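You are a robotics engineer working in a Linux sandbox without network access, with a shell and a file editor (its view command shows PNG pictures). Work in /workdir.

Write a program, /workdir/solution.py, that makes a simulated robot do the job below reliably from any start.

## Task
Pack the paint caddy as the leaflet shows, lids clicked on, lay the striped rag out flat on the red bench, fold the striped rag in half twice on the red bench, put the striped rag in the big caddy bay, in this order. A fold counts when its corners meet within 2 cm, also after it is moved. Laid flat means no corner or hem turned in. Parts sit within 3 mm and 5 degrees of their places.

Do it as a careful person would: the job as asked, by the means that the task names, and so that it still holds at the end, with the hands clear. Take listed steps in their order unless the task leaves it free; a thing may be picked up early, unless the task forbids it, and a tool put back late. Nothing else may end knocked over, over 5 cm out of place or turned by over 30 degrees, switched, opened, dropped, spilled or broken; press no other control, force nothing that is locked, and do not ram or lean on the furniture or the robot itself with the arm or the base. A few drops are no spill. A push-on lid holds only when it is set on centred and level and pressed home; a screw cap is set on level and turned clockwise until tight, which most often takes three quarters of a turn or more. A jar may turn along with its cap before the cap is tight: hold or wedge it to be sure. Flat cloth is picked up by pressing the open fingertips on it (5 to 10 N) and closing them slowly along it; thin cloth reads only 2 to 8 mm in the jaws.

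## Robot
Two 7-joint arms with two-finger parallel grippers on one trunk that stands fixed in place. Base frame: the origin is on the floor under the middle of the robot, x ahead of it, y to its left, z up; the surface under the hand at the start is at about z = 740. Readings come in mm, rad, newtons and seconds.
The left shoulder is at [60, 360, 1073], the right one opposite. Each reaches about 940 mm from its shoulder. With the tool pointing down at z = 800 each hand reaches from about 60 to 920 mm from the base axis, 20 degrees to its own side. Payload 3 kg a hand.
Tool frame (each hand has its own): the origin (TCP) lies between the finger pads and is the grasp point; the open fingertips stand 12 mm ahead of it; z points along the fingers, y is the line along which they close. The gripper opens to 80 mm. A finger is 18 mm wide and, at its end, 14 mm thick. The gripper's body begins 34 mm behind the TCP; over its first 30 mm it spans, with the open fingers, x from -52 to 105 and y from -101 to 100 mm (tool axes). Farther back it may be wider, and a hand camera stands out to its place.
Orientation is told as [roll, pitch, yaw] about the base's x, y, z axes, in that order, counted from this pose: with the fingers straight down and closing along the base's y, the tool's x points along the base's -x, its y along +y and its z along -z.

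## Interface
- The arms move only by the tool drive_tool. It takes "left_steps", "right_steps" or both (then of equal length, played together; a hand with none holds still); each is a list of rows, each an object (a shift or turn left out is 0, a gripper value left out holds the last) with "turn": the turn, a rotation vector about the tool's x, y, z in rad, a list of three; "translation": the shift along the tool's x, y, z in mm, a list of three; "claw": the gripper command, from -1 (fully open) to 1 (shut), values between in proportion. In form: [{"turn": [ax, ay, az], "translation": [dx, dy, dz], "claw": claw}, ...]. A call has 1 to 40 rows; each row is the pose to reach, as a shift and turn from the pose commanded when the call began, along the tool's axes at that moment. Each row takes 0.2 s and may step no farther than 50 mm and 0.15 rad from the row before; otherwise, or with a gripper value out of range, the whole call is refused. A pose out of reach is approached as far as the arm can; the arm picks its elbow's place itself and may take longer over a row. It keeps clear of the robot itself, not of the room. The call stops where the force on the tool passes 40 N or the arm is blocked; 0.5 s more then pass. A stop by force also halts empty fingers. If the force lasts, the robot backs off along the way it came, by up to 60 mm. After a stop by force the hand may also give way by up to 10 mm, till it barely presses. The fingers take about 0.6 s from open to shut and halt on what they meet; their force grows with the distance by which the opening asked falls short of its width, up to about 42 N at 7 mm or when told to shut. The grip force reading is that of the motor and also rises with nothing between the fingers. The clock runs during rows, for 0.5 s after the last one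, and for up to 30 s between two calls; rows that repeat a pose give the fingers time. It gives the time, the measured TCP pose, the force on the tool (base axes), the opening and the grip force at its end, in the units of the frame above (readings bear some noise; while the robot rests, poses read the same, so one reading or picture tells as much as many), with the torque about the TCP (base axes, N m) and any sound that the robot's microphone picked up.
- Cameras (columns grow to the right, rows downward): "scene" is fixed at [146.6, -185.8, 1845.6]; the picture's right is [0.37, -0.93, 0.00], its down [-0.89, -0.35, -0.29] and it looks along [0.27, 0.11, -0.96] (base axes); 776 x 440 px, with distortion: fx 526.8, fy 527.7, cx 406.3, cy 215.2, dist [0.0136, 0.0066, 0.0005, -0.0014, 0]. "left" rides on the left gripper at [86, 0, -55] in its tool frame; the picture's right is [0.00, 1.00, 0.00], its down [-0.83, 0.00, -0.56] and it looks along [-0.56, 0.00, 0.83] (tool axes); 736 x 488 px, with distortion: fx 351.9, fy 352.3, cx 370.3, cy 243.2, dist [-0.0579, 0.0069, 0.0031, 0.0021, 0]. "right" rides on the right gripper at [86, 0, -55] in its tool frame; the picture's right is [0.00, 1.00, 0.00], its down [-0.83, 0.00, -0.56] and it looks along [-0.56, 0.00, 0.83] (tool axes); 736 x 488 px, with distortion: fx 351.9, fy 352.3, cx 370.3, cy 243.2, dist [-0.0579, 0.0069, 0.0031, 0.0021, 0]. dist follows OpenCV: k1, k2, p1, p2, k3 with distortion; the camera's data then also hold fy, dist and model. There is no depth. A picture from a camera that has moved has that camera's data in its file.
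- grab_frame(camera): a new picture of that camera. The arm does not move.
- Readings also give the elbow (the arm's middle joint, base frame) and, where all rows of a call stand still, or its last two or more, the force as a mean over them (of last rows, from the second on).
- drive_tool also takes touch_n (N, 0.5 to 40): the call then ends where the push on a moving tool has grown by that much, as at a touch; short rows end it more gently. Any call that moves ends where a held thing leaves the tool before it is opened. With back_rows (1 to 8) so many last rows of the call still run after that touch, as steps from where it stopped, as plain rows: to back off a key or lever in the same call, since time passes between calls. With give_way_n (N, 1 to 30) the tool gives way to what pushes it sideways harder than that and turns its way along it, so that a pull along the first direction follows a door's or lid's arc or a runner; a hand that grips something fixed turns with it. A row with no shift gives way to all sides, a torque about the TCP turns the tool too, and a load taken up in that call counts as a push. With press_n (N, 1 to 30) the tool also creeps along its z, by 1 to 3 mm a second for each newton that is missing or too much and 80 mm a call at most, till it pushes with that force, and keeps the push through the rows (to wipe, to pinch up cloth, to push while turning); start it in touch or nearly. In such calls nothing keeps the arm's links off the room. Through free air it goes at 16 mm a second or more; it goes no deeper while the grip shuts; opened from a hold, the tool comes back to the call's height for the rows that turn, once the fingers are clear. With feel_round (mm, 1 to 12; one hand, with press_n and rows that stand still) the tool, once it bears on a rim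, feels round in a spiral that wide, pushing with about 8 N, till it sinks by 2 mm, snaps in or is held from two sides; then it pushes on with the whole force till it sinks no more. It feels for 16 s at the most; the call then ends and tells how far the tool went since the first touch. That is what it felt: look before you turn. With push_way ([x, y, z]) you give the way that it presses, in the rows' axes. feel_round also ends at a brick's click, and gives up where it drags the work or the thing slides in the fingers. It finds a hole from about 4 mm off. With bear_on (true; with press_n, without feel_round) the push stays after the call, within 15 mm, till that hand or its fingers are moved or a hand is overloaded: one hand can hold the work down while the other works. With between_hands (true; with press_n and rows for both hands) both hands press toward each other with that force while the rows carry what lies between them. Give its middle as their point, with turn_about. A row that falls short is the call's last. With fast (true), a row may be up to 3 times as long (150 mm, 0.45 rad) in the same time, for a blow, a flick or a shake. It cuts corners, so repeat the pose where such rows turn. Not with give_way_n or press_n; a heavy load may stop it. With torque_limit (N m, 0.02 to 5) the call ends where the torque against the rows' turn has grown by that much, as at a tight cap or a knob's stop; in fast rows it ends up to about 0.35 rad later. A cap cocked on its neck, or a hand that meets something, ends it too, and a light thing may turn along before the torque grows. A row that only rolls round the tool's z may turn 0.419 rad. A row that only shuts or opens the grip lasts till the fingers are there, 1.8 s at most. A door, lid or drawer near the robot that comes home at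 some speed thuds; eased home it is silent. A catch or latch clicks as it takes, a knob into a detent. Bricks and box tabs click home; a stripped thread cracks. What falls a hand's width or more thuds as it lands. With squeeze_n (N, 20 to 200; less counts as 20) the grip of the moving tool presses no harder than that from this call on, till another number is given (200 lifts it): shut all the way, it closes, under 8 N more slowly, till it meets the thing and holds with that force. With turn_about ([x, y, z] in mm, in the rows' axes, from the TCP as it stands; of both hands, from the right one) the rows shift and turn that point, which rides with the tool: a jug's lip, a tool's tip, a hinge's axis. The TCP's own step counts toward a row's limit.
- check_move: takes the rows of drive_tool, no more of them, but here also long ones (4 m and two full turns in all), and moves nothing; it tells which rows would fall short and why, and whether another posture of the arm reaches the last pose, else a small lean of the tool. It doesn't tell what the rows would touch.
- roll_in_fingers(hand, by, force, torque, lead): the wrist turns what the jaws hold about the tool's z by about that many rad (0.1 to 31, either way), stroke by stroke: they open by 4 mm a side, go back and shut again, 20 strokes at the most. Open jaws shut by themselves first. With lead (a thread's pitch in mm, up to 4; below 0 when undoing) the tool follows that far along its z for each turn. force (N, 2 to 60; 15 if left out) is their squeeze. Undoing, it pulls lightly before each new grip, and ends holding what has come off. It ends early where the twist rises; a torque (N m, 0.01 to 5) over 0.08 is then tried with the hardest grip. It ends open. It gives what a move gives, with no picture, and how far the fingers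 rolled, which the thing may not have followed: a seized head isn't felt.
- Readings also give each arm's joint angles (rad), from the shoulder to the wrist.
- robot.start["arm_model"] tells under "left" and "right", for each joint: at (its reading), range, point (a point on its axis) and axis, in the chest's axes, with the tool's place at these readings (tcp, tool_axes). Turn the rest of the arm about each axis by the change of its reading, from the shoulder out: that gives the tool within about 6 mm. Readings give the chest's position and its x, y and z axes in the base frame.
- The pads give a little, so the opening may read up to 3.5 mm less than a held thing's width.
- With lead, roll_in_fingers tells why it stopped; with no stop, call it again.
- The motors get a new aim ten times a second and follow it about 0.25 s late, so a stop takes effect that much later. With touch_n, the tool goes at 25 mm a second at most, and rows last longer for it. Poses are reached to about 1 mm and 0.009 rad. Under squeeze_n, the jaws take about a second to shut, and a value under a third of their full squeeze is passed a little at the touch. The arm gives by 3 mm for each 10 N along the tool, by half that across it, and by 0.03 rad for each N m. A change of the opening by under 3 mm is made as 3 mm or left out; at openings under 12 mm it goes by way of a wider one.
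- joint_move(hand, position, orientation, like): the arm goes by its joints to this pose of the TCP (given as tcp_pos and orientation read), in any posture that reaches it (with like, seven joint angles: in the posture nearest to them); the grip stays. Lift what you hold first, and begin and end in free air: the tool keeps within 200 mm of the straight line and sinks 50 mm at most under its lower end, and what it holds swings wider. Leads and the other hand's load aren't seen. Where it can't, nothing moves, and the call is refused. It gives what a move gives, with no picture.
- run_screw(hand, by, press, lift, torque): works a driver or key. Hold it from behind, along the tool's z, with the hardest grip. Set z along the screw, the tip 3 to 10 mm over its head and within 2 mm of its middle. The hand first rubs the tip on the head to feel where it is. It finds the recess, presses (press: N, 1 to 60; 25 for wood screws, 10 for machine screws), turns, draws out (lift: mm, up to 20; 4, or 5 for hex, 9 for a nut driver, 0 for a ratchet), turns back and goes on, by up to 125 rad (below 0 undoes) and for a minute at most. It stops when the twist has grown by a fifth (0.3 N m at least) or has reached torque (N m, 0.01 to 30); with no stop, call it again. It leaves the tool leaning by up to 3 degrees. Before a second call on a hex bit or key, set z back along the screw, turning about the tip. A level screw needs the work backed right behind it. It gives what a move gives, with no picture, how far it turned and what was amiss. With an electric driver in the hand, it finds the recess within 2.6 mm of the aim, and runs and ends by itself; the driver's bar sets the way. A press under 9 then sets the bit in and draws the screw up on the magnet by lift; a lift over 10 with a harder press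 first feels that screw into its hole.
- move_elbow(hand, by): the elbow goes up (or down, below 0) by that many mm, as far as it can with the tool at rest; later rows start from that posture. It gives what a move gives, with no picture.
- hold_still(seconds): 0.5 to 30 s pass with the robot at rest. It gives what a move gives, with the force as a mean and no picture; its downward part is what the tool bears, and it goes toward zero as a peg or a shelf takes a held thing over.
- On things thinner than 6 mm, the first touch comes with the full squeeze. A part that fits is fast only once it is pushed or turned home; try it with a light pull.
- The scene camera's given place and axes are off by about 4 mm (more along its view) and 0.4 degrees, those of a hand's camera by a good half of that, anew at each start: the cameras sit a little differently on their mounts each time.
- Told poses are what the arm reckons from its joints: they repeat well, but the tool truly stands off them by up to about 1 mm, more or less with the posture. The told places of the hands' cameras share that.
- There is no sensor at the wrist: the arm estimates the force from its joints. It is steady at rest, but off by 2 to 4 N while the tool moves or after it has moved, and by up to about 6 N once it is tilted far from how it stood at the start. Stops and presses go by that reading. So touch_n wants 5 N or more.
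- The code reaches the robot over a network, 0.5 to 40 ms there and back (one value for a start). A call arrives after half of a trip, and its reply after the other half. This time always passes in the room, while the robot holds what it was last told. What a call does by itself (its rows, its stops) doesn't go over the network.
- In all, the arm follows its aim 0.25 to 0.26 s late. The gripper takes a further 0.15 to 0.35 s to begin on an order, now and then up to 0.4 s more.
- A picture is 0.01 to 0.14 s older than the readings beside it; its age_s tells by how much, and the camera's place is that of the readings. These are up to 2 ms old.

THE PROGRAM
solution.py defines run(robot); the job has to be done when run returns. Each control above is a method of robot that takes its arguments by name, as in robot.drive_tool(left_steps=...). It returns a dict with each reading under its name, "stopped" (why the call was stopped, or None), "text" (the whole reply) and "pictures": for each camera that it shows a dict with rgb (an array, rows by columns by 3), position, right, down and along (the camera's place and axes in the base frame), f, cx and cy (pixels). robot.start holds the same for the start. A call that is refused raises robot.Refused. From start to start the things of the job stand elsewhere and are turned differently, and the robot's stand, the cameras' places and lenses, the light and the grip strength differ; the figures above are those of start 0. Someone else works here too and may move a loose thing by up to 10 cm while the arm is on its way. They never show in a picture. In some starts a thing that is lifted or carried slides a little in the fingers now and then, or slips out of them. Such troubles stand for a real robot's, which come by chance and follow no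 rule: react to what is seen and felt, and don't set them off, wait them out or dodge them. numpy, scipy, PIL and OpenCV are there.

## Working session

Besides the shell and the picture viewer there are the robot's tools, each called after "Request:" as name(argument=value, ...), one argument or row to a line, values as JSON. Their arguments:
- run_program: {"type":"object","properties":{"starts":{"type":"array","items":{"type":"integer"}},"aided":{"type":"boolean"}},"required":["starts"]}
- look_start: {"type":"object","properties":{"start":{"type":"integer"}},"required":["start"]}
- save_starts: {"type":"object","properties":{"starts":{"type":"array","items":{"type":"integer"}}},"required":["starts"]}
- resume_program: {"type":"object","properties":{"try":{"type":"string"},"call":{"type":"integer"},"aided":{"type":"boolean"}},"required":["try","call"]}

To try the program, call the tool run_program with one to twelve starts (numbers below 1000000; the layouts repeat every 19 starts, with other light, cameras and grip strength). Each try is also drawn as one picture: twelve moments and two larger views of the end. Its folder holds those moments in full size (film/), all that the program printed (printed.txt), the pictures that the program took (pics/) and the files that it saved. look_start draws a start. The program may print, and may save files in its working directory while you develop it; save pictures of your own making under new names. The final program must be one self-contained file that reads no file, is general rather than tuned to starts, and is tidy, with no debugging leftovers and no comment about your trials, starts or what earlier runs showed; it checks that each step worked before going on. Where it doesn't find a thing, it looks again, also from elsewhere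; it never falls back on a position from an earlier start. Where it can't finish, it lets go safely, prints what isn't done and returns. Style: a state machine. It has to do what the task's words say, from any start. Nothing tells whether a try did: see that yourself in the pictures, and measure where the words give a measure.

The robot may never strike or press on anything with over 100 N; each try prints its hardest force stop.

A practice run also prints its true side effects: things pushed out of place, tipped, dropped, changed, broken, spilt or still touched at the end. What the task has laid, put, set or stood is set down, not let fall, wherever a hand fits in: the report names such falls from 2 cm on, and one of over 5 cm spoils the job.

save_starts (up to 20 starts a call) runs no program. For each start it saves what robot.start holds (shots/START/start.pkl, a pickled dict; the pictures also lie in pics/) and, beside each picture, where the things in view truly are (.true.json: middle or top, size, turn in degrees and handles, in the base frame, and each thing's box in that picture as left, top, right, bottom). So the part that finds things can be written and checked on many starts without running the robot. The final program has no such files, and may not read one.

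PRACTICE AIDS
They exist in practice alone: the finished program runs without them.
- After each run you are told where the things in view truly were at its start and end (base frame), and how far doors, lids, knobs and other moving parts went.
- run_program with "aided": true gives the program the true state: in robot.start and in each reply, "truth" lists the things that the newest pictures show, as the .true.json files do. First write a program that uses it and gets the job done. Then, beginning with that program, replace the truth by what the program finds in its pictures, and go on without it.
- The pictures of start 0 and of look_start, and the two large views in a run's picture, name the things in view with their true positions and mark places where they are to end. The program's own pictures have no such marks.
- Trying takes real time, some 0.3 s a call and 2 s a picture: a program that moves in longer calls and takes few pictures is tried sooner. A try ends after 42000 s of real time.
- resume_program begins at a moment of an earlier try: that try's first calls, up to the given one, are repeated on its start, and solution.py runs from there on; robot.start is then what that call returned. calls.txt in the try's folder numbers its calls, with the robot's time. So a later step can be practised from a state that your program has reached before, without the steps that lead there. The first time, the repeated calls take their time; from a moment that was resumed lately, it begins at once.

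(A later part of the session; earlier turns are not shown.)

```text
  859 s: CENTRE_RAG
  868 s: CHECK_BAY
Done: the caddy is packed, and the rag lies folded in its big bay.

start 286: the program ran to its end; ended at 2063 s after 1037 calls; force stops 0; side effects: none; picture: runs/067_start286/film.png
truly, at the start (base frame, mm): green sample pot middle [631.0, 400.0, 771.0], turned -92.0 degrees; blue sample pot middle [524.0, 255.0, 771.0], turned -157.0 degrees; yellow sample pot middle [427.0, 444.0, 771.0], turned 98.0 degrees; orange sample pot middle [537.0, 433.0, 771.0], turned 160.0 degrees; sash brush middle [528.0, -28.0, 748.0], turned -82.0 degrees; green pot lid middle [311.0, 297.0, 747.0], turned -93.0 degrees; blue pot lid middle [353.0, 16.0, 747.0], turned 166.0 degrees; yellow pot lid middle [422.0, 313.0, 747.0], turned 36.0 degrees; orange pot lid middle [395.0, 158.0, 747.0], turned 141.0 degrees; striped rag middle [640.0, 79.0, 759.0], its own corners [[523.0, 75.0, 741.0], [598.0, 146.0, 741.0], [760.0, 135.0, 741.0], [674.0, -33.0, 741.0]], 25% lying open; red bench top [620.0, -25.0, 740.0], turned -90.0 degrees; big caddy bay top [465.0, -231.0, 746.0], turned -90.0 degrees; leaflet middle [794.0, -333.0, 873.0], turned -100.0 degrees; paint caddy middle [465.0, -300.0, 758.0], turned -90.0 degrees
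truly, at the end (base frame, mm): green sample pot middle [363.0, -376.0, 777.0], turned -91.0 degrees; blue sample pot middle [431.0, -375.0, 777.0], turned -156.0 degrees; yellow sample pot middle [499.0, -375.0, 777.0], turned 99.0 degrees; orange sample pot middle [567.0, -375.0, 777.0], turned 161.0 degrees; sash brush middle [466.0, -439.0, 768.0], turned -89.0 degrees; green pot lid middle [363.0, -376.0, 806.0], turned -80.0 degrees; blue pot lid middle [431.0, -375.0, 806.0], turned 167.0 degrees; yellow pot lid middle [499.0, -375.0, 806.0], turned 36.0 degrees; orange pot lid middle [567.0, -375.0, 806.0], turned 141.0 degrees; striped rag middle [468.0, -237.0, 751.0], its own corners [[571.0, -178.0, 747.0], [575.0, -169.0, 753.0], [574.0, -169.0, 751.0], [571.0, -177.0, 749.0]], 26% lying open; red bench top [620.0, -25.0, 740.0], turned -90.0 degrees; big caddy bay top [465.0, -232.0, 746.0], turned -90.0 degrees; paint caddy middle [465.0, -301.0, 758.0], turned -90.0 degrees; leaflet middle [794.0, -333.0, 873.0], turned -100.0 degrees
: SURVEY
   28 s: CHOOSE
   28 s: PICK
   38 s: SET_DOWN
   47 s: PICK
   55 s: SEAT_POT
   64 s: CHOOSE
   64 s: PICK
   72 s: SEAT_POT
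   82 s: CHOOSE
   82 s: PICK
   89 s: SET_DOWN
   98 s: PICK
  106 s: SEAT_POT
  115 s: CHOOSE
  115 s: PICK
  123 s: SET_DOWN
  132 s: PICK
  140 s: SEAT_POT
  149 s: CHOOSE
  149 s: PICK
  156 s: SET_DOWN
  164 s: PICK
  172 s: FIT_LID
  180 s: CHOOSE
  180 s: PICK
  187 s: FIT_LID
  195 s: CHOOSE
  195 s: PICK
  203 s: FIT_LID
  212 s: CHOOSE
  212 s: PICK
  219 s: SET_DOWN
  227 s: PICK
  235 s: FIT_LID
  244 s: CHOOSE
  244 s: PICK
  252 s: LAY_BRUSH
  260 s: TRIM_BRUSH
  269 s: CHOOSE
  269 s: CHECK_CADDY
  271 s: READ_RAG
  277 s: HANG_RAG
  311 s: SPAN_RAG
  341 s: READ_RAG
  357 s: SPREAD_RAG
  399 s: READ_RAG
  416 s: SPREAD_RAG
  453 s: READ_RAG
  458 s: SMOOTH_RAG
  486 s: READ_RAG
  488 s: FOLD_ONCE
  533 s: READ_RAG
  542 s: HANG_RAG
  571 s: SPAN_RAG
  595 s: READ_RAG
  615 s: SPREAD_RAG
  650 s: READ_RAG
  669 s: SPREAD_RAG
  706 s: READ_RAG
  720 s: SPREAD_RAG
  758 s: READ_RAG
  762 s: SMOOTH_RAG
  790 s: READ_RAG
  805 s: SPREAD_RAG
  842 s: READ_RAG
  846 s: SMOOTH_RAG
  873 s: READ_RAG
  876 s: HANG_RAG
  904 s: SPAN_RAG
  928 s: READ_RAG
  945 s: SPREAD_RAG
  985 s: READ_RAG
  989 s: SMOOTH_RAG
 1018 s: READ_RAG
 1032 s: SPREAD_RAG
 1070 s: READ_RAG
 1074 s: SMOOTH_RAG
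 1102 s: READ_RAG
 1118 s: SPREAD_RAG
 1156 s: READ_RAG
 1160 s: SMOOTH_RAG
 1187 s: READ_RAG
 1207 s: SPREAD_RAG
 1246 s: READ_RAG
 1249 s: SMOOTH_RAG
 1277 s: READ_RAG
 1279 s: HANG_RAG
 1311 s: SPAN_RAG
 1342 s: READ_RAG
 1359 s: SPREAD_RAG
 1400 s: READ_RAG
 1404 s: SMOOTH_RAG
 1432 s: READ_RAG
 1434 s: FOLD_ONCE
 1480 s: READ_RAG
 1489 s: FOLD_TWICE
 1528 s: READ_RAG
 1533 s: UNCURL_RAG
 1549 s: READ_RAG
 1551 s: STOW_RAG
 1551 s: TURN_RAG
 1562 s: READ_RAG
 1565 s: STOW_RAG
 1567 s: UNCURL_RAG
 1584 s: READ_RAG
 1586 s: STOW_RAG
 1588 s: UNCURL_RAG
 1605 s: READ_RAG
 1607 s: STOW_RAG
 1639 s: CHECK_BAY
 1643 s: UNCURL_RAG
 1660 s: CHECK_BAY
 1664 s: UNCURL_RAG
 1681 s: CHECK_BAY
 1686 s: UNCURL_RAG
 1702 s: CHECK_BAY
 1731 s: READ_RAG
 1734 s: HANG_RAG
 1772 s: SPAN_RAG
 1799 s: READ_RAG
 1816 s: SPREAD_RAG
 1858 s: READ_RAG
 1862 s: SMOOTH_RAG
 1890 s: READ_RAG
 1892 s: FOLD_ONCE
 1936 s: READ_RAG
 1946 s: FOLD_TWICE
 1988 s: READ_RAG
 1992 s: UNCURL_RAG
 2008 s: READ_RAG
 2011 s: STOW_RAG
 2011 s: TURN_RAG
 2022 s: READ_RAG
 2025 s: STOW_RAG
 2056 s: CHECK_BAY
Done: the caddy is packed, and the rag lies folded in its big bay.

start 287: the program ran to its end; ended at 600 s after 365 calls; force stops 0; side effects: none; picture: runs/067_start287/film.png
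truly, at the start (base frame, mm): green sample pot middle [553.0, 485.0, 771.0], turned -116.0 degrees; blue sample pot middle [442.0, 314.0, 771.0], turned 169.0 degrees; yellow sample pot middle [570.0, 288.0, 771.0], turned -168.0 degrees; orange sample pot middle [464.0, 459.0, 771.0], turned -19.0 degrees; sash brush middle [495.0, 10.0, 748.0], turned -112.0 degrees; green pot lid middle [351.0, 315.0, 747.0], turned 71.0 degrees; blue pot lid middle [330.0, 97.0, 747.0], turned 6.0 degrees; yellow pot lid middle [344.0, 529.0, 747.0], turned 48.0 degrees; orange pot lid middle [370.0, 209.0, 747.0], turned -10.0 degrees; striped rag middle [627.0, 158.0, 759.0], its own corners [[521.0, 162.0, 741.0], [625.0, 207.0, 741.0], [793.0, 192.0, 741.0], [614.0, 206.0, 794.0]], 23% lying open; red bench top [620.0, 25.0, 740.0], turned -90.0 degrees; big caddy bay top [465.0, -181.0, 746.0], turned -90.0 degrees; leaflet middle [796.0, -240.0, 873.0], turned -98.0 degrees; paint caddy middle [465.0, -250.0, 758.0], turned -90.0 degrees
truly, at the end (base frame, mm): green sample pot middle [363.0, -326.0, 777.0], turned -116.0 degrees; blue sample pot middle [430.0, -325.0, 777.0], turned 168.0 degrees; yellow sample pot middle [499.0, -326.0, 777.0], turned -169.0 degrees; orange sample pot middle [566.0, -326.0, 777.0], turned -18.0 degrees; sash brush middle [465.0, -390.0, 768.0], turned -90.0 degrees; green pot lid middle [363.0, -326.0, 806.0], turned 72.0 degrees; blue pot lid middle [430.0, -325.0, 806.0], turned 5.0 degrees; yellow pot lid middle [499.0, -326.0, 806.0], turned 49.0 degrees; orange pot lid middle [566.0, -326.0, 806.0], turned -10.0 degrees; striped rag middle [468.0, -185.0, 750.0], its own corners [[572.0, -113.0, 748.0], [563.0, -113.0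, 747.0], [571.0, -121.0, 747.0], [573.0, -114.0, 750.0]], 25% lying open; red bench top [620.0, 25.0, 740.0], turned -90.0 degrees; big caddy bay top [465.0, -183.0, 746.0], turned -90.0 degrees; paint caddy middle [465.0, -252.0, 758.0], turned -90.0 degrees; leaflet middle [796.0, -240.0, 873.0], turned -98.0 degrees
    0 s: SURVEY
   29 s: CHOOSE
   29 s: PICK
   39 s: SET_DOWN
   48 s: PICK
   56 s: SEAT_POT
   65 s: CHOOSE
   65 s: PICK
   78 s: SEAT_POT
   88 s: CHOOSE
   88 s: PICK
   96 s: SET_DOWN
  105 s: PICK
  112 s: SEAT_POT
  121 s: CHOOSE
  121 s: PICK
  128 s: SET_DOWN
  136 s: PICK
  143 s: SEAT_POT
  153 s: CHOOSE
  153 s: PICK
  160 s: SET_DOWN
  168 s: PICK
  175 s: FIT_LID
  183 s: CHOOSE
  183 s: PICK
  189 s: FIT_LID
  197 s: CHOOSE
  197 s: PICK
  203 s: FIT_LID
  212 s: CHOOSE
  212 s: PICK
  218 s: SET_DOWN
  226 s: PICK
  234 s: FIT_LID
  242 s: CHOOSE
  242 s: PICK
  249 s: LAY_BRUSH
  256 s: TRIM_BRUSH
  266 s: CHOOSE
  266 s: CHECK_CADDY
  267 s: READ_RAG
  272 s: HANG_RAG
  298 s: SPAN_RAG
  333 s: READ_RAG
  348 s: SPREAD_RAG
  390 s: READ_RAG
  397 s: SMOOTH_RAG
  426 s: READ_RAG
  430 s: FOLD_ONCE
  475 s: READ_RAG
  484 s: FOLD_TWICE
  524 s: READ_RAG
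  528 s: UNCURL_RAG
  546 s: READ_RAG
  549 s: STOW_RAG
  549 s: TURN_RAG
  560 s: READ_RAG
  563 s: STOW_RAG
  595 s: CHECK_BAY
Done: the caddy is packed, and the rag lies folded in its big bay.

start 288: the program ran to its end; ended at 4448 s after 2123 calls; force stops 2, the hardest at 52 N; side effects: none; picture: runs/067_start288/film.png
truly, at the start (base frame, mm): green sample pot middle [781.0, 149.0, 771.0], turned 31.0 degrees; blue sample pot middle [662.0, 273.0, 771.0], turned 81.0 degrees; yellow sample pot middle [461.0, 351.0, 771.0], turned 9.0 degrees; orange sample pot middle [683.0, 396.0, 771.0], turned 23.0 degrees; sash brush middle [480.0, -120.0, 748.0], turned -95.0 degrees; green pot lid middle [471.0, 227.0, 747.0], turned -72.0 degrees; blue pot lid middle [413.0, 7.0, 747.0], turned 142.0 degrees; yellow pot lid middle [369.0, 367.0, 747.0], turned -109.0 degrees; orange pot lid middle [376.0, 132.0, 747.0], turned -89.0 degrees; striped rag middle [654.0, 35.0, 754.0], its own corners [[534.0, 38.0, 741.0], [630.0, 97.0, 741.0], [784.0, 94.0, 741.0], [808.0, -44.0, 745.0]], 28% lying open; red bench top [670.0, -75.0, 740.0], turned -90.0 degrees; big caddy bay top [515.0, -281.0, 746.0], turned -90.0 degrees; paint caddy middle [515.0, -350.0, 758.0], turned -90.0 degrees; leaflet middle [845.0, -353.0, 873.0], turned -98.0 degrees
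truly, at the end (base frame, mm): green sample pot middle [414.0, -424.0, 777.0], turned 33.0 degrees; blue sample pot middle [482.0, -423.0, 777.0], turned 79.0 degrees; yellow sample pot middle [550.0, -424.0, 777.0], turned 10.0 degrees; orange sample pot middle [618.0, -424.0, 777.0], turned 22.0 degrees; sash brush middle [515.0, -487.0, 768.0], turned -90.0 degrees; green pot lid middle [414.0, -424.0, 806.0], turned -70.0 degrees; blue pot lid middle [482.0, -423.0, 806.0], turned 142.0 degrees; yellow pot lid middle [550.0, -424.0, 806.0], turned -109.0 degrees; orange pot lid middle [618.0, -424.0, 806.0], turned -89.0 degrees; striped rag middle [513.0, -286.0, 751.0], its own corners [[608.0, -227.0, 747.0], [609.0, -240.0, 760.0], [617.0, -224.0, 747.0], [603.0, -225.0, 749.0]], 26% lying open; red bench top [670.0, -75.0, 740.0], turned -90.0 degrees; big caddy bay top [515.0, -280.0, 746.0], turned -90.0 degrees; paint caddy middle [515.0, -349.0, 758.0], turned -90.0 degrees; leaflet middle [845.0, -353.0, 873.0], turned -98.0 degrees
D_TWICE
 2589 s: READ_RAG
 2593 s: UNCURL_RAG
 2612 s: READ_RAG
 2614 s: STOW_RAG
 2614 s: TURN_RAG
 2624 s: READ_RAG
 2628 s: STOW_RAG
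 2631 s: HANG_RAG
 2660 s: HANG_RAG
 2695 s: HANG_RAG
 2727 s: SPAN_RAG
 2750 s: READ_RAG
 2766 s: SPREAD_RAG
 2807 s: READ_RAG
 2811 s: SMOOTH_RAG
 2838 s: READ_RAG
 2853 s: SPREAD_RAG
 2889 s: READ_RAG
 2893 s: SMOOTH_RAG
 2921 s: READ_RAG
 2924 s: FOLD_ONCE
 2968 s: READ_RAG
 2976 s: FOLD_TWICE
 3017 s: READ_RAG
 3021 s: UNCURL_RAG
 3038 s: READ_RAG
 3040 s: STOW_RAG
 3040 s: TURN_RAG
 3051 s: READ_RAG
 3054 s: STOW_RAG
 3056 s: UNCURL_RAG
 3072 s: READ_RAG
 3074 s: STOW_RAG
Setback: the move was stopped (stopped in row 7 (right hand): the force on the tool passed its limit at 40 N (the readings are from after the stop); the commanded pose is now the measured one)
 3101 s: RECOVER
 3106 s: READ_RAG
 3114 s: STOW_RAG
 3118 s: HANG_RAG
 3146 s: SPAN_RAG
 3169 s: READ_RAG
 3186 s: SPREAD_RAG
 3223 s: READ_RAG
 3227 s: SMOOTH_RAG
 3256 s: READ_RAG
 3258 s: FOLD_ONCE
 3306 s: READ_RAG
 3315 s: FOLD_TWICE
 3354 s: READ_RAG
 3358 s: UNCURL_RAG
 3374 s: READ_RAG
 3376 s: STOW_RAG
 3376 s: TURN_RAG
 3386 s: READ_RAG
 3389 s: STOW_RAG
 3393 s: HANG_RAG
 3416 s: SPAN_RAG
Setback: the move was stopped (stopped in row 4 (right hand): the held thing left the tool; the commanded pose is now the measured one)
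 3436 s: RECOVER
 3453 s: READ_RAG
 3463 s: HANG_RAG
 3496 s: HANG_RAG
 3531 s: SPAN_RAG
 3561 s: READ_RAG
 3575 s: SPREAD_RAG
Setback: a hand fell short of its aim
 3602 s: RECOVER
 3610 s: READ_RAG
 3631 s: SPREAD_RAG
 3670 s: READ_RAG
 3674 s: SMOOTH_RAG
 3702 s: READ_RAG
 3704 s: FOLD_ONCE
 3749 s: READ_RAG
 3754 s: FOLD_TWICE
 3795 s: READ_RAG
 3799 s: UNCURL_RAG
 3815 s: READ_RAG
 3817 s: STOW_RAG
 3817 s: TURN_RAG
 3828 s: READ_RAG
 3831 s: STOW_RAG
 3875 s: CHECK_BAY
 3877 s: CENTRE_RAG
 3887 s: CHECK_BAY
 3915 s: READ_RAG
 3919 s: HANG_RAG
 3955 s: HANG_RAG
 3987 s: SPAN_RAG
 4016 s: READ_RAG
 4031 s: SPREAD_RAG
 4072 s: READ_RAG
 4086 s: SPREAD_RAG
 4122 s: READ_RAG
 4126 s: SMOOTH_RAG
 4154 s: READ_RAG
 4168 s: SPREAD_RAG
 4205 s: READ_RAG
 4209 s: SMOOTH_RAG
 4236 s: READ_RAG
 4239 s: FOLD_ONCE
 4282 s: READ_RAG
 4291 s: FOLD_TWICE
 4332 s: READ_RAG
 4335 s: UNCURL_RAG
 4352 s: READ_RAG
 4354 s: STOW_RAG
 4354 s: TURN_RAG
 4364 s: READ_RAG
 4368 s: STOW_RAG
 4400 s: CHECK_BAY
 4404 s: UNCURL_RAG
 4421 s: CHECK_BAY
 4425 s: UNCURL_RAG
 4442 s: CHECK_BAY
Done: the caddy is packed, and the rag lies folded in its big bay.

start 289: the program ran to its end; ended at 725 s after 439 calls; force stops 0; side effects: none; picture: runs/067_start289/film.png
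truly, at the start (base frame, mm): green sample pot middle [681.0, 237.0, 771.0], turned -92.0 degrees; blue sample pot middle [508.0, 75.0, 771.0], turned 86.0 degrees; yellow sample pot middle [443.0, 447.0, 771.0], turned -145.0 degrees; orange sample pot middle [589.0, 295.0, 771.0], turned -28.0 degrees; sash brush middle [582.0, -127.0, 748.0], turned -87.0 degrees; green pot lid middle [570.0, 171.0, 747.0], turned 64.0 degrees; blue pot lid middle [472.0, -10.0, 747.0], turned -112.0 degrees; yellow pot lid middle [438.0, 229.0, 747.0], turned 106.0 degrees; orange pot lid middle [616.0, 415.0, 747.0], turned -107.0 degrees; striped rag middle [681.0, 46.0, 756.0], its own corners [[561.0, 56.0, 741.0], [642.0, 109.0, 742.0], [836.0, 87.0, 741.0], [728.0, -31.0, 777.0]], 23% lying open; red bench top [720.0, -75.0, 740.0], turned -90.0 degrees; big caddy bay top [565.0, -281.0, 746.0], turned -90.0 degrees; paint caddy middle [565.0, -350.0, 758.0], turned -90.0 degrees; leaflet middle [850.0, -331.0, 873.0], turned -82.0 degrees
truly, at the end (base frame, mm): green sample pot middle [463.0, -426.0, 777.0], turned -92.0 degrees; blue sample pot middle [531.0, -424.0, 777.0], turned 84.0 degrees; yellow sample pot middle [600.0, -424.0, 777.0], turned -146.0 degrees; orange sample pot middle [668.0, -425.0, 777.0], turned -27.0 degrees; sash brush middle [567.0, -489.0, 768.0], turned -89.0 degrees; green pot lid middle [463.0, -426.0, 806.0], turned 106.0 degrees; blue pot lid middle [531.0, -424.0, 806.0], turned -114.0 degrees; yellow pot lid middle [600.0, -424.0, 806.0], turned 105.0 degrees; orange pot lid middle [668.0, -425.0, 806.0], turned -104.0 degrees; striped rag middle [567.0, -283.0, 750.0], its own corners [[668.0, -219.0, 751.0], [663.0,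 -227.0, 748.0], [665.0, -227.0, 747.0], [676.0, -220.0, 756.0]], 26% lying open; red bench top [720.0, -75.0, 740.0], turned -90.0 degrees; big caddy bay top [565.0, -281.0, 746.0], turned -90.0 degrees; paint caddy middle [565.0, -350.0, 758.0], turned -90.0 degrees; leaflet middle [850.0, -331.0, 873.0], turned -82.0 degrees
    0 s: SURVEY
   28 s: CHOOSE
   28 s: PICK
   38 s: SEAT_POT
   47 s: CHOOSE
   47 s: PICK
   55 s: SET_DOWN
   63 s: PICK
   70 s: SEAT_POT
   80 s: CHOOSE
   80 s: PICK
   88 s: SET_DOWN
   96 s: PICK
  103 s: SEAT_POT
  113 s: CHOOSE
  113 s: PICK
  119 s: SET_DOWN
  127 s: PICK
  137 s: SEAT_POT
  146 s: CHOOSE
  146 s: PICK
  153 s: FIT_LID
  163 s: CHOOSE
  163 s: PICK
  171 s: FIT_LID
  183 s: CHOOSE
  183 s: PICK
  190 s: FIT_LID
  200 s: CHOOSE
  200 s: PICK
  206 s: SET_DOWN
  215 s: PICK
  223 s: FIT_LID
  237 s: CHOOSE
  237 s: PICK
  243 s: LAY_BRUSH
  250 s: TRIM_BRUSH
  260 s: CHOOSE
  260 s: CHECK_CADDY
  261 s: READ_RAG
  266 s: HANG_RAG
  297 s: SPAN_RAG
  322 s: READ_RAG
  343 s: SPREAD_RAG
  384 s: READ_RAG
  399 s: SPREAD_RAG
  436 s: READ_RAG
  440 s: SMOOTH_RAG
  470 s: READ_RAG
  472 s: FOLD_ONCE
  515 s: READ_RAG
  524 s: FOLD_TWICE
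  573 s: READ_RAG
  577 s: UNCURL_RAG
  596 s: READ_RAG
  598 s: STOW_RAG
  598 s: TURN_RAG
  609 s: READ_RAG
  613 s: STOW_RAG
  645 s: CHECK_BAY
  649 s: UNCURL_RAG
  666 s: CHECK_BAY
  668 s: CENTRE_RAG
  676 s: CHECK_BAY
  680 s: UNCURL_RAG
  697 s: CHECK_BAY
  702 s: UNCURL_RAG
  718 s: CHECK_BAY
Done: the caddy is packed, and the rag lies folded in its big bay.

start 290: the program ran to its end; ended at 1093 s after 600 calls; force stops 0; side effects: none; picture: runs/067_start290/film.png
truly, at the start (base frame, mm): green sample pot middle [407.0, 326.0, 771.0], turned -139.0 degrees; blue sample pot middle [515.0, 496.0, 771.0], turned -39.0 degrees; yellow sample pot middle [701.0, 390.0, 771.0], turned -10.0 degrees; orange sample pot middle [664.0, 276.0, 771.0], turned -111.0 degrees; sash brush middle [525.0, -55.0, 748.0], turned 75.0 degrees; green pot lid middle [538.0, 240.0, 747.0], turned -62.0 degrees; blue pot lid middle [489.0, 83.0, 747.0], turned 46.0 degrees; yellow pot lid middle [530.0, 371.0, 747.0], turned -18.0 degrees; orange pot lid middle [428.0, 214.0, 747.0], turned -62.0 degrees; striped rag middle [681.0, 96.0, 756.0], its own corners [[561.0, 106.0, 741.0], [642.0, 159.0, 742.0], [836.0, 137.0, 741.0], [728.0, 19.0, 777.0]], 23% lying open; red bench top [720.0, -25.0, 740.0], turned -90.0 degrees; big caddy bay top [565.0, -231.0, 746.0], turned -90.0 degrees; paint caddy middle [565.0, -300.0, 758.0], turned -90.0 degrees; leaflet middle [921.0, -228.0, 873.0], turned -97.0 degrees
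truly, at the end (base frame, mm): green sample pot middle [463.0, -374.0, 777.0], turned -140.0 degrees; blue sample pot middle [531.0, -373.0, 777.0], turned -38.0 degrees; yellow sample pot middle [599.0, -373.0, 777.0], turned -11.0 degrees; orange sample pot middle [668.0, -374.0, 777.0], turned -111.0 degrees; sash brush middle [565.0, -437.0, 768.0], turned -90.0 degrees; green pot lid middle [463.0, -374.0, 806.0], turned -50.0 degrees; blue pot lid middle [531.0, -373.0, 806.0], turned 46.0 degrees; yellow pot lid middle [599.0, -373.0, 806.0], turned -17.0 degrees; orange pot lid middle [668.0, -374.0, 806.0], turned -63.0 degrees; striped rag middle [567.0, -230.0, 750.0], its own corners [[670.0, -173.0, 753.0], [668.0, -179.0, 747.0], [670.0, -182.0, 748.0], [665.0, -169.0, 752.0]], 25% lying open; red bench top [720.0, -25.0, 740.0], turned -90.0 degrees; big caddy bay top [565.0, -230.0, 746.0], turned -90.0 degrees; paint caddy middle [565.0, -299.0, 758.0], turned -90.0 degrees; leaflet middle [921.0, -228.0, 873.0], turned -97.0 degrees
    0 s: SURVEY
   26 s: CHOOSE
   26 s: PICK
   36 s: SET_DOWN
   45 s: PICK
   52 s: SEAT_POT
   61 s: CHOOSE
   61 s: PICK
   68 s: SET_DOWN
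   77 s: PICK
   86 s: SEAT_POT
   94 s: CHOOSE
   94 s: PICK
  101 s: SET_DOWN
  111 s: PICK
  119 s: SEAT_POT
  128 s: CHOOSE
  128 s: PICK
  136 s: SET_DOWN
  145 s: PICK
  154 s: SEAT_POT
  163 s: CHOOSE
  163 s: PICK
  169 s: FIT_LID
  181 s: CHOOSE
  181 s: PICK
  188 s: FIT_LID
  199 s: CHOOSE
  199 s: PICK
  206 s: FIT_LID
  215 s: CHOOSE
  215 s: PICK
  222 s: SET_DOWN
  230 s: PICK
  238 s: FIT_LID
  246 s: CHOOSE
  246 s: PICK
  255 s: LAY_BRUSH
  265 s: TRIM_BRUSH
  266 s: CHOOSE
  266 s: CHECK_CADDY
  268 s: READ_RAG
  273 s: HANG_RAG
  300 s: SPAN_RAG
  331 s: READ_RAG
  347 s: SPREAD_RAG
  387 s: READ_RAG
  404 s: SPREAD_RAG
  442 s: READ_RAG
  446 s: SMOOTH_RAG
  475 s: READ_RAG
  478 s: FOLD_ONCE
  528 s: READ_RAG
  537 s: HANG_RAG
  570 s: HANG_RAG
  602 s: HANG_RAG
  630 s: SPAN_RAG
  658 s: READ_RAG
  672 s: SPREAD_RAG
  711 s: READ_RAG
  720 s: SMOOTH_RAG
  748 s: READ_RAG
  769 s: SPREAD_RAG
  806 s: READ_RAG
  809 s: SMOOTH_RAG
  837 s: READ_RAG
  841 s: FOLD_ONCE
  889 s: READ_RAG
  898 s: FOLD_TWICE
  948 s: READ_RAG
  951 s: UNCURL_RAG
  968 s: READ_RAG
  970 s: STOW_RAG
  970 s: TURN_RAG
  980 s: READ_RAG
  984 s: STOW_RAG
 1015 s: CHECK_BAY
 1019 s: UNCURL_RAG
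 1036 s: CHECK_BAY
 1040 s: UNCURL_RAG
 1056 s: CHECK_BAY
 1061 s: UNCURL_RAG
 1077 s: CHECK_BAY
 1080 s: CENTRE_RAG
 1088 s: CHECK_BAY
Done: the caddy is packed, and the rag lies folded in its big bay.

start 291: the program ran to its end; ended at 3965 s after 1958 calls; force stops 0; side effects: none; picture: runs/067_start291/film.png
truly, at the start (base frame, mm): green sample pot middle [560.0, 497.0, 771.0], turned -17.0 degrees; blue sample pot middle [487.0, 310.0, 771.0], turned 176.0 degrees; yellow sample pot middle [392.0, 546.0, 771.0], turned 97.0 degrees; orange sample pot middle [431.0, 393.0, 771.0], turned 54.0 degrees; sash brush middle [586.0, 67.0, 748.0], turned 97.0 degrees; green pot lid middle [648.0, 397.0, 747.0], turned 72.0 degrees; blue pot lid middle [378.0, 99.0, 747.0], turned -68.0 degrees; yellow pot lid middle [523.0, 396.0, 747.0], turned -10.0 degrees; orange pot lid middle [427.0, 216.0, 747.0], turned -110.0 degrees; striped rag middle [631.0, 196.0, 756.0], its own corners [[511.0, 206.0, 741.0], [592.0, 259.0, 742.0], [786.0, 237.0, 741.0], [678.0, 119.0, 777.0]], 23% lying open; red bench top [670.0, 75.0, 740.0], turned -90.0 degrees; big caddy bay top [515.0, -131.0, 746.0], turned -90.0 degrees; paint caddy middle [515.0, -200.0, 758.0], turned -90.0 degrees
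truly, at the end (base frame, mm): green sample pot middle [413.0, -274.0, 777.0], turned 34.0 degrees; blue sample pot middle [481.0, -272.0, 777.0], turned 175.0 degrees; yellow sample pot middle [551.0, -273.0, 777.0], turned 98.0 degrees; orange sample pot middle [618.0, -273.0, 777.0], turned 55.0 degrees; sash brush middle [515.0, -337.0, 768.0], turned -89.0 degrees; green pot lid middle [413.0, -274.0, 806.0], turned 160.0 degrees; blue pot lid middle [481.0, -272.0, 806.0], turned -69.0 degrees; yellow pot lid middle [551.0, -273.0, 806.0], turned -10.0 degrees; orange pot lid middle [618.0, -273.0, 806.0], turned -109.0 degrees; striped rag middle [518.0, -127.0, 750.0], its own corners [[615.0, -60.0, 756.0], [616.0, -60.0, 758.0], [620.0, -71.0, 755.0], [618.0, -62.0, 755.0]], 25% lying open; red bench top [670.0, 75.0, 740.0], turned -90.0 degrees; big caddy bay top [516.0, -130.0, 746.0], turned -90.0 degrees; paint caddy middle [515.0, -199.0, 758.0], turned -90.0 degrees; leaflet middle [803.0, -259.0, 873.0], turned -82.0 degrees
RAG
 1721 s: HANG_RAG
 1749 s: SPAN_RAG
 1780 s: READ_RAG
 1798 s: SPREAD_RAG
 1836 s: READ_RAG
 1856 s: SPREAD_RAG
 1895 s: READ_RAG
 1899 s: SMOOTH_RAG
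 1927 s: READ_RAG
 1941 s: SPREAD_RAG
 1976 s: READ_RAG
 1980 s: SMOOTH_RAG
 2008 s: READ_RAG
 2010 s: FOLD_ONCE
 2061 s: READ_RAG
 2069 s: FOLD_TWICE
 2105 s: READ_RAG
 2109 s: UNCURL_RAG
 2126 s: READ_RAG
 2128 s: STOW_RAG
 2128 s: TURN_RAG
 2140 s: READ_RAG
 2143 s: STOW_RAG
 2145 s: UNCURL_RAG
 2162 s: READ_RAG
 2164 s: STOW_RAG
 2166 s: UNCURL_RAG
 2183 s: READ_RAG
 2186 s: STOW_RAG
 2189 s: HANG_RAG
 2220 s: SPAN_RAG
 2252 s: READ_RAG
 2268 s: SPREAD_RAG
 2306 s: READ_RAG
 2312 s: SMOOTH_RAG
 2340 s: READ_RAG
 2354 s: SPREAD_RAG
 2395 s: READ_RAG
 2398 s: SMOOTH_RAG
 2427 s: READ_RAG
 2441 s: SPREAD_RAG
 2478 s: READ_RAG
 2482 s: SMOOTH_RAG
 2509 s: READ_RAG
 2512 s: FOLD_ONCE
 2561 s: READ_RAG
 2564 s: FOLD_TWICE
 2601 s: READ_RAG
 2608 s: UNCURL_RAG
 2625 s: READ_RAG
 2628 s: STOW_RAG
 2628 s: TURN_RAG
 2639 s: READ_RAG
 2642 s: STOW_RAG
 2644 s: UNCURL_RAG
 2661 s: READ_RAG
 2663 s: STOW_RAG
 2665 s: UNCURL_RAG
 2681 s: READ_RAG
 2684 s: STOW_RAG
 2687 s: HANG_RAG
 2715 s: SPAN_RAG
 2746 s: READ_RAG
 2766 s: SPREAD_RAG
 2804 s: READ_RAG
 2810 s: SMOOTH_RAG
 2838 s: READ_RAG
 2840 s: FOLD_ONCE
 2888 s: READ_RAG
 2896 s: FOLD_TWICE
 2936 s: READ_RAG
 2939 s: UNCURL_RAG
 2957 s: READ_RAG
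 2960 s: HANG_RAG
 2993 s: SPAN_RAG
 3026 s: READ_RAG
 3044 s: SPREAD_RAG
 3082 s: READ_RAG
 3100 s: SPREAD_RAG
 3137 s: READ_RAG
 3141 s: SMOOTH_RAG
 3170 s: READ_RAG
 3185 s: SPREAD_RAG
 3222 s: READ_RAG
 3226 s: SMOOTH_RAG
 3254 s: READ_RAG
 3256 s: FOLD_ONCE
 3300 s: READ_RAG
 3309 s: FOLD_TWICE
 3346 s: READ_RAG
 3353 s: UNCURL_RAG
 3371 s: READ_RAG
 3373 s: STOW_RAG
 3373 s: TURN_RAG
 3384 s: READ_RAG
 3387 s: STOW_RAG
 3389 s: UNCURL_RAG
 3406 s: READ_RAG
 3408 s: STOW_RAG
 3410 s: UNCURL_RAG
 3427 s: READ_RAG
 3429 s: STOW_RAG
 3433 s: HANG_RAG
 3462 s: SPAN_RAG
 3489 s: READ_RAG
 3505 s: SPREAD_RAG
 3542 s: READ_RAG
 3548 s: SMOOTH_RAG
 3576 s: READ_RAG
 3591 s: SPREAD_RAG
 3629 s: READ_RAG
 3632 s: SMOOTH_RAG
 3660 s: READ_RAG
 3675 s: SPREAD_RAG
 3713 s: READ_RAG
 3717 s: SMOOTH_RAG
 3745 s: READ_RAG
 3748 s: FOLD_ONCE
 3796 s: READ_RAG
 3805 s: FOLD_TWICE
 3870 s: READ_RAG
 3873 s: UNCURL_RAG
 3890 s: READ_RAG
 3892 s: STOW_RAG
 3892 s: TURN_RAG
 3903 s: READ_RAG
 3906 s: STOW_RAG
 3948 s: CHECK_BAY
 3950 s: CENTRE_RAG
 3960 s: CHECK_BAY
Done: the caddy is packed, and the rag lies folded in its big bay.

start 292: the program ran to its end; ended at 4156 s after 2006 calls; force stops 0; side effects: none; picture: runs/067_start292/film.png
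truly, at the start (base frame, mm): green sample pot middle [508.0, 518.0, 771.0], turned 143.0 degrees; blue sample pot middle [616.0, 440.0, 771.0], turned 124.0 degrees; yellow sample pot middle [719.0, 365.0, 771.0], turned -20.0 degrees; orange sample pot middle [662.0, 254.0, 771.0], turned -140.0 degrees; sash brush middle [563.0, 48.0, 748.0], turned -96.0 degrees; green pot lid middle [397.0, 218.0, 747.0], turned 58.0 degrees; blue pot lid middle [437.0, 344.0, 747.0], turned 112.0 degrees; yellow pot lid middle [532.0, 331.0, 747.0], turned 39.0 degrees; orange pot lid middle [502.0, 224.0, 747.0], turned -139.0 degrees; striped rag middle [688.0, 162.0, 758.0], its own corners [[598.0, 166.0, 741.0], [647.0, 205.0, 741.0], [833.0, 207.0, 741.0], [650.0, 70.0, 741.0]], 26% lying open; red bench top [720.0, 25.0, 740.0], turned -90.0 degrees; big caddy bay top [565.0, -181.0, 746.0], turned -90.0 degrees; paint caddy middle [565.0, -250.0, 758.0], turned -90.0 degrees
truly, at the end (base frame, mm): green sample pot middle [464.0, -325.0, 777.0], turned 162.0 degrees; blue sample pot middle [531.0, -324.0, 777.0], turned 124.0 degrees; yellow sample pot middle [598.0, -324.0, 777.0], turned -20.0 degrees; orange sample pot middle [666.0, -325.0, 777.0], turned 146.0 degrees; yellow pot lid middle [598.0, -324.0, 806.0], turned 35.0 degrees; orange pot lid middle [666.0, -325.0, 806.0], turned -143.0 degrees; striped rag middle [567.0, -179.0, 750.0], its own corners [[667.0, -112.0, 747.0], [658.0, -110.0, 754.0], [672.0, -106.0, 754.0], [665.0, -109.0, 751.0]], 25% lying open; red bench top [720.0, 25.0, 740.0], turned -90.0 degrees; big caddy bay top [565.0, -181.0, 746.0], turned -90.0 degrees; paint caddy middle [565.0, -250.0, 758.0], turned -90.0 degrees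; leaflet middle [907.0, -219.0, 873.0], turned -102.0 degrees
 SMOOTH_RAG
 1854 s: READ_RAG
 1868 s: SPREAD_RAG
 1904 s: READ_RAG
 1908 s: SMOOTH_RAG
 1936 s: READ_RAG
 1950 s: SPREAD_RAG
 1986 s: READ_RAG
 1990 s: SMOOTH_RAG
 2017 s: READ_RAG
 2031 s: SPREAD_RAG
 2070 s: READ_RAG
 2074 s: SMOOTH_RAG
 2101 s: READ_RAG
 2103 s: HANG_RAG
 2135 s: SPAN_RAG
 2160 s: READ_RAG
 2176 s: SPREAD_RAG
 2215 s: READ_RAG
 2218 s: SMOOTH_RAG
 2246 s: READ_RAG
 2261 s: SPREAD_RAG
 2298 s: READ_RAG
 2302 s: SMOOTH_RAG
 2330 s: READ_RAG
 2333 s: FOLD_ONCE
 2380 s: READ_RAG
 2388 s: HANG_RAG
 2427 s: HANG_RAG
 2459 s: HANG_RAG
 2494 s: SPAN_RAG
 2523 s: READ_RAG
 2539 s: SPREAD_RAG
Setback: a hand fell short of its aim
 2564 s: RECOVER
 2572 s: READ_RAG
 2580 s: SMOOTH_RAG
 2608 s: READ_RAG
 2610 s: FOLD_ONCE
 2654 s: READ_RAG
 2662 s: FOLD_TWICE
 2702 s: READ_RAG
 2706 s: UNCURL_RAG
 2722 s: READ_RAG
 2725 s: STOW_RAG
 2725 s: TURN_RAG
 2736 s: READ_RAG
 2739 s: STOW_RAG
 2741 s: UNCURL_RAG
 2758 s: READ_RAG
 2760 s: STOW_RAG
 2764 s: HANG_RAG
 2796 s: HANG_RAG
 2829 s: HANG_RAG
 2869 s: HANG_RAG
 2906 s: HANG_RAG
 2941 s: SPAN_RAG
 2970 s: READ_RAG
 2990 s: SPREAD_RAG
 3029 s: READ_RAG
 3032 s: SMOOTH_RAG
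 3060 s: READ_RAG
 3068 s: FOLD_ONCE
 3112 s: READ_RAG
 3120 s: FOLD_TWICE
 3160 s: READ_RAG
 3168 s: UNCURL_RAG
 3185 s: READ_RAG
 3192 s: HANG_RAG
 3224 s: SPAN_RAG
 3228 s: HANG_RAG
 3262 s: SPAN_RAG
 3291 s: READ_RAG
 3306 s: SPREAD_RAG
Setback: the move was stopped (stopped in row 5 (right hand): the held thing left the tool; the commanded pose is now the measured one)
 3316 s: RECOVER
 3331 s: READ_RAG
 3342 s: HANG_RAG
 3383 s: HANG_RAG
 3419 s: SPAN_RAG
 3448 s: READ_RAG
 3455 s: HANG_RAG
 3486 s: SPAN_RAG
 3518 s: READ_RAG
 3534 s: SPREAD_RAG
 3575 s: READ_RAG
 3583 s: HANG_RAG
 3619 s: SPAN_RAG
 3645 s: READ_RAG
 3649 s: HANG_RAG
 3679 s: SPAN_RAG
Setback: the move was stopped (stopped in row 4 (right hand): the held thing left the tool; the commanded pose is now the measured one)
 3700 s: RECOVER
 3717 s: READ_RAG
 3728 s: HANG_RAG
 3763 s: SPAN_RAG
 3792 s: READ_RAG
 3810 s: SPREAD_RAG
 3849 s: READ_RAG
 3852 s: SMOOTH_RAG
 3879 s: READ_RAG
 3895 s: SPREAD_RAG
 3935 s: READ_RAG
 3938 s: SMOOTH_RAG
 3966 s: READ_RAG
 3968 s: FOLD_ONCE
 4014 s: READ_RAG
 4022 s: FOLD_TWICE
 4062 s: READ_RAG
 4071 s: UNCURL_RAG
 4088 s: READ_RAG
 4095 s: STOW_RAG
 4095 s: TURN_RAG
 4106 s: READ_RAG
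 4109 s: STOW_RAG
 4141 s: CHECK_BAY
 4142 s: CENTRE_RAG
 4151 s: CHECK_BAY
Done: the caddy is packed, and the rag lies folded in its big bay.

start 293: the program ran to its end; ended at 4924 s after 2347 calls; force stops 0; side effects: none; picture: runs/067_start293/film.png
truly, at the start (base frame, mm): green sample pot middle [544.0, 562.0, 771.0], turned 48.0 degrees; blue sample pot middle [455.0, 542.0, 771.0], turned -68.0 degrees; yellow sample pot middle [770.0, 431.0, 771.0], turned -11.0 degrees; orange sample pot middle [783.0, 341.0, 771.0], turned 138.0 degrees; sash brush middle [666.0, 72.0, 748.0], turned 72.0 degrees; green pot lid middle [476.0, 427.0, 747.0], turned -121.0 degrees; blue pot lid middle [467.0, 184.0, 747.0], turned -8.0 degrees; yellow pot lid middle [575.0, 430.0, 747.0], turned -164.0 degrees; orange pot lid middle [565.0, 198.0, 747.0], turned -96.0 degrees; striped rag middle [731.0, 196.0, 756.0], its own corners [[611.0, 206.0, 741.0], [693.0, 259.0, 742.0], [886.0, 237.0, 741.0], [778.0, 119.0, 777.0]], 23% lying open; red bench top [770.0, 75.0, 740.0], turned -90.0 degrees; big caddy bay top [615.0, -131.0, 746.0], turned -90.0 degrees; paint caddy middle [615.0, -200.0, 758.0], turned -90.0 degrees; leaflet middle [953.0, -162.0, 873.0], turned -85.0 degrees
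truly, at the end (base frame, mm): green sample pot middle [514.0, -274.0, 777.0], turned 49.0 degrees; blue sample pot middle [582.0, -273.0, 777.0], turned -68.0 degrees; yellow sample pot middle [650.0, -274.0, 777.0], turned -11.0 degrees; orange sample pot middle [718.0, -274.0, 777.0], turned 170.0 degrees; sash brush middle [616.0, -337.0, 768.0], turned -90.0 degrees; green pot lid middle [514.0, -274.0, 806.0], turned -122.0 degrees; blue pot lid middle [582.0, -273.0, 806.0], turned -8.0 degrees; yellow pot lid middle [650.0, -274.0, 806.0], turned -164.0 degrees; orange pot lid middle [718.0, -274.0, 806.0], turned -108.0 degrees; striped rag middle [632.0, 278.0, 746.0], its own corners [[459.0, 392.0, 753.0], [709.0, 488.0, 741.0], [515.0, 153.0, 745.0], [699.0, 89.0, 749.0]], 57% lying open; red bench top [770.0, 75.0, 740.0], turned -90.0 degrees; big caddy bay top [615.0, -130.0, 746.0], turned -90.0 degrees; paint caddy middle [615.0, -199.0, 758.0], turned -90.0 degrees
7 s: READ_RAG
 2640 s: SMOOTH_RAG
 2668 s: READ_RAG
 2670 s: FOLD_ONCE
 2718 s: READ_RAG
 2721 s: FOLD_TWICE
 2721 s: DRAW_RAG
 2730 s: READ_RAG
 2737 s: FOLD_TWICE
 2776 s: READ_RAG
 2785 s: UNCURL_RAG
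 2803 s: READ_RAG
 2810 s: HANG_RAG
Setback: the rag is not in the left hand
 2819 s: RECOVER
 2823 s: READ_RAG
 2837 s: HANG_RAG
 2868 s: HANG_RAG
 2903 s: SPAN_RAG
 2932 s: READ_RAG
 2948 s: SPREAD_RAG
Setback: a hand fell short of its aim
 2975 s: RECOVER
 2982 s: READ_RAG
 3005 s: SPREAD_RAG
 3039 s: READ_RAG
 3045 s: SMOOTH_RAG
 3072 s: READ_RAG
 3090 s: SPREAD_RAG
 3126 s: READ_RAG
 3132 s: SMOOTH_RAG
 3160 s: READ_RAG
 3164 s: FOLD_ONCE
 3212 s: READ_RAG
 3220 s: FOLD_TWICE
 3220 s: DRAW_RAG
 3229 s: READ_RAG
 3236 s: FOLD_TWICE
 3275 s: READ_RAG
 3284 s: UNCURL_RAG
 3301 s: READ_RAG
 3308 s: HANG_RAG
Setback: the move was stopped (stopped in row 3 (left hand): the held thing left the tool; the commanded pose is now the measured one)
 3327 s: RECOVER
 3338 s: READ_RAG
 3351 s: HANG_RAG
 3384 s: HANG_RAG
 3419 s: HANG_RAG
 3458 s: HANG_RAG
 3490 s: SPAN_RAG
 3524 s: READ_RAG
 3532 s: HANG_RAG
 3562 s: HANG_RAG
 3598 s: SPAN_RAG
 3628 s: READ_RAG
 3648 s: SPREAD_RAG
 3687 s: READ_RAG
 3707 s: SPREAD_RAG
 3751 s: READ_RAG
 3759 s: SMOOTH_RAG
 3786 s: READ_RAG
 3794 s: FOLD_ONCE
 3842 s: READ_RAG
 3851 s: FOLD_TWICE
 3851 s: DRAW_RAG
 3860 s: READ_RAG
 3867 s: FOLD_TWICE
 3917 s: READ_RAG
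 3926 s: UNCURL_RAG
 3944 s: READ_RAG
 3952 s: HANG_RAG
 3978 s: SPAN_RAG
 3983 s: HANG_RAG
 4018 s: SPAN_RAG
 4049 s: READ_RAG
 4070 s: SPREAD_RAG
 4110 s: READ_RAG
 4113 s: SMOOTH_RAG
 4142 s: READ_RAG
 4157 s: SPREAD_RAG
 4196 s: READ_RAG
 4201 s: SMOOTH_RAG
 4228 s: READ_RAG
 4245 s: SPREAD_RAG
 4285 s: READ_RAG
 4290 s: SMOOTH_RAG
 4318 s: READ_RAG
 4338 s: SPREAD_RAG
 4376 s: READ_RAG
 4382 s: SMOOTH_RAG
 4410 s: READ_RAG
 4414 s: FOLD_ONCE
 4463 s: READ_RAG
 4466 s: FOLD_TWICE
 4466 s: DRAW_RAG
 4475 s: READ_RAG
 4482 s: FOLD_TWICE
 4482 s: DRAW_RAG
 4491 s: READ_RAG
 4498 s: FOLD_TWICE
 4539 s: READ_RAG
 4547 s: UNCURL_RAG
 4565 s: READ_RAG
 4572 s: HANG_RAG
 4608 s: HANG_RAG
 4641 s: SPAN_RAG
 4669 s: READ_RAG
 4690 s: SPREAD_RAG
 4729 s: READ_RAG
 4749 s: SPREAD_RAG
 4785 s: READ_RAG
 4790 s: SMOOTH_RAG
 4818 s: READ_RAG
 4821 s: HANG_RAG
 4851 s: SPAN_RAG
 4855 s: HANG_RAG
 4890 s: SPAN_RAG
 4919 s: READ_RAG
Not done: the rag is not laid out flat; the rag is not folded once; the rag is not folded twice, corner on corner; the rag is not neatly in the big bay.

start 294: the program ran to its end; ended at 1357 s after 674 calls; force stops 0; side effects: none; picture: runs/067_start294/film.png
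truly, at the start (base frame, mm): green sample pot middle [479.0, 191.0, 771.0], turned -9.0 degrees; blue sample pot middle [604.0, 316.0, 771.0], turned -62.0 degrees; yellow sample pot middle [380.0, 408.0, 771.0], turned -61.0 degrees; orange sample pot middle [456.0, 80.0, 771.0], turned 76.0 degrees; sash brush middle [486.0, -114.0, 748.0], turned -90.0 degrees; green pot lid middle [582.0, 219.0, 747.0], turned -164.0 degrees; blue pot lid middle [461.0, -21.0, 747.0], turned -41.0 degrees; yellow pot lid middle [524.0, 444.0, 747.0], turned -158.0 degrees; orange pot lid middle [459.0, 313.0, 747.0], turned 36.0 degrees; striped rag middle [631.0, 46.0, 756.0], its own corners [[511.0, 56.0, 741.0], [592.0, 109.0, 742.0], [786.0, 87.0, 741.0], [678.0, -31.0, 777.0]], 23% lying open; red bench top [670.0, -75.0, 740.0], turned -90.0 degrees; big caddy bay top [515.0, -281.0, 746.0], turned -90.0 degrees; paint caddy middle [515.0, -350.0, 758.0], turned -90.0 degrees; leaflet middle [778.0, -428.0, 873.0], turned -90.0 degrees
truly, at the end (base frame, mm): green sample pot middle [413.0, -423.0, 777.0], turned -9.0 degrees; blue sample pot middle [482.0, -423.0, 777.0], turned -61.0 degrees; yellow sample pot middle [550.0, -423.0, 777.0], turned -61.0 degrees; orange sample pot middle [618.0, -424.0, 777.0], turned 77.0 degrees; sash brush middle [515.0, -487.0, 768.0], turned -90.0 degrees; green pot lid middle [413.0, -423.0, 806.0], turned 173.0 degrees; blue pot lid middle [482.0, -423.0, 806.0], turned -51.0 degrees; yellow pot lid middle [550.0, -423.0, 806.0], turned -170.0 degrees; orange pot lid middle [618.0, -424.0, 806.0], turned 25.0 degrees; striped rag middle [512.0, -288.0, 751.0], its own corners [[617.0, -227.0, 756.0], [606.0, -228.0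, 747.0], [607.0, -228.0, 748.0], [613.0, -224.0, 756.0]], 25% lying open; red bench top [670.0, -75.0, 740.0], turned -90.0 degrees; big caddy bay top [515.0, -280.0, 746.0], turned -90.0 degrees; paint caddy middle [515.0, -349.0, 758.0], turned -90.0 degrees; leaflet middle [778.0, -428.0, 873.0], turned -90.0 degrees
    0 s: SURVEY
   28 s: CHOOSE
   28 s: PICK
   39 s: SEAT_POT
   48 s: CHOOSE
   48 s: PICK
   56 s: SEAT_POT
   66 s: CHOOSE
   66 s: PICK
   73 s: SET_DOWN
   82 s: PICK
   90 s: SEAT_POT
   99 s: CHOOSE
   99 s: PICK
  105 s: SET_DOWN
  114 s: PICK
  122 s: SEAT_POT
  132 s: CHOOSE
  132 s: PICK
  138 s: FIT_LID
  146 s: CHOOSE
  146 s: PICK
  154 s: FIT_LID
  163 s: CHOOSE
  163 s: PICK
  170 s: SET_DOWN
  178 s: PICK
  187 s: FIT_LID
  196 s: CHOOSE
  196 s: PICK
  202 s: SET_DOWN
  212 s: PICK
  219 s: FIT_LID
  230 s: CHOOSE
  230 s: PICK
  237 s: LAY_BRUSH
  244 s: TRIM_BRUSH
  253 s: CHOOSE
  253 s: CHECK_CADDY
  255 s: READ_RAG
  261 s: HANG_RAG
  291 s: SPAN_RAG
  326 s: READ_RAG
  330 s: HANG_RAG
  355 s: SPAN_RAG
  389 s: READ_RAG
  405 s: SPREAD_RAG
  442 s: READ_RAG
  446 s: SMOOTH_RAG
  474 s: READ_RAG
  477 s: FOLD_ONCE
  520 s: READ_RAG
  524 s: HANG_RAG
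  562 s: HANG_RAG
  598 s: HANG_RAG
  638 s: HANG_RAG
  673 s: SPAN_RAG
  704 s: READ_RAG
Setback: the rag is not in the right hand
  720 s: RECOVER
  730 s: READ_RAG
  751 s: SPREAD_RAG
  790 s: READ_RAG
  807 s: SPREAD_RAG
  846 s: READ_RAG
  852 s: SMOOTH_RAG
  880 s: READ_RAG
  885 s: FOLD_ONCE
  930 s: READ_RAG
  935 s: FOLD_TWICE
  975 s: READ_RAG
  979 s: UNCURL_RAG
  997 s: READ_RAG
  999 s: STOW_RAG
  999 s: TURN_RAG
 1010 s: READ_RAG
 1013 s: HANG_RAG
 1038 s: SPAN_RAG
 1069 s: READ_RAG
 1084 s: SPREAD_RAG
 1126 s: READ_RAG
 1129 s: SMOOTH_RAG
 1157 s: READ_RAG
 1162 s: FOLD_ONCE
 1211 s: READ_RAG
 1220 s: FOLD_TWICE
 1260 s: READ_RAG
 1264 s: UNCURL_RAG
 1281 s: READ_RAG
 1283 s: STOW_RAG
 1283 s: TURN_RAG
 1294 s: READ_RAG
 1298 s: STOW_RAG
 1331 s: CHECK_BAY
 1335 s: UNCURL_RAG
 1351 s: CHECK_BAY
Done: the caddy is packed, and the rag lies folded in its big bay.
```

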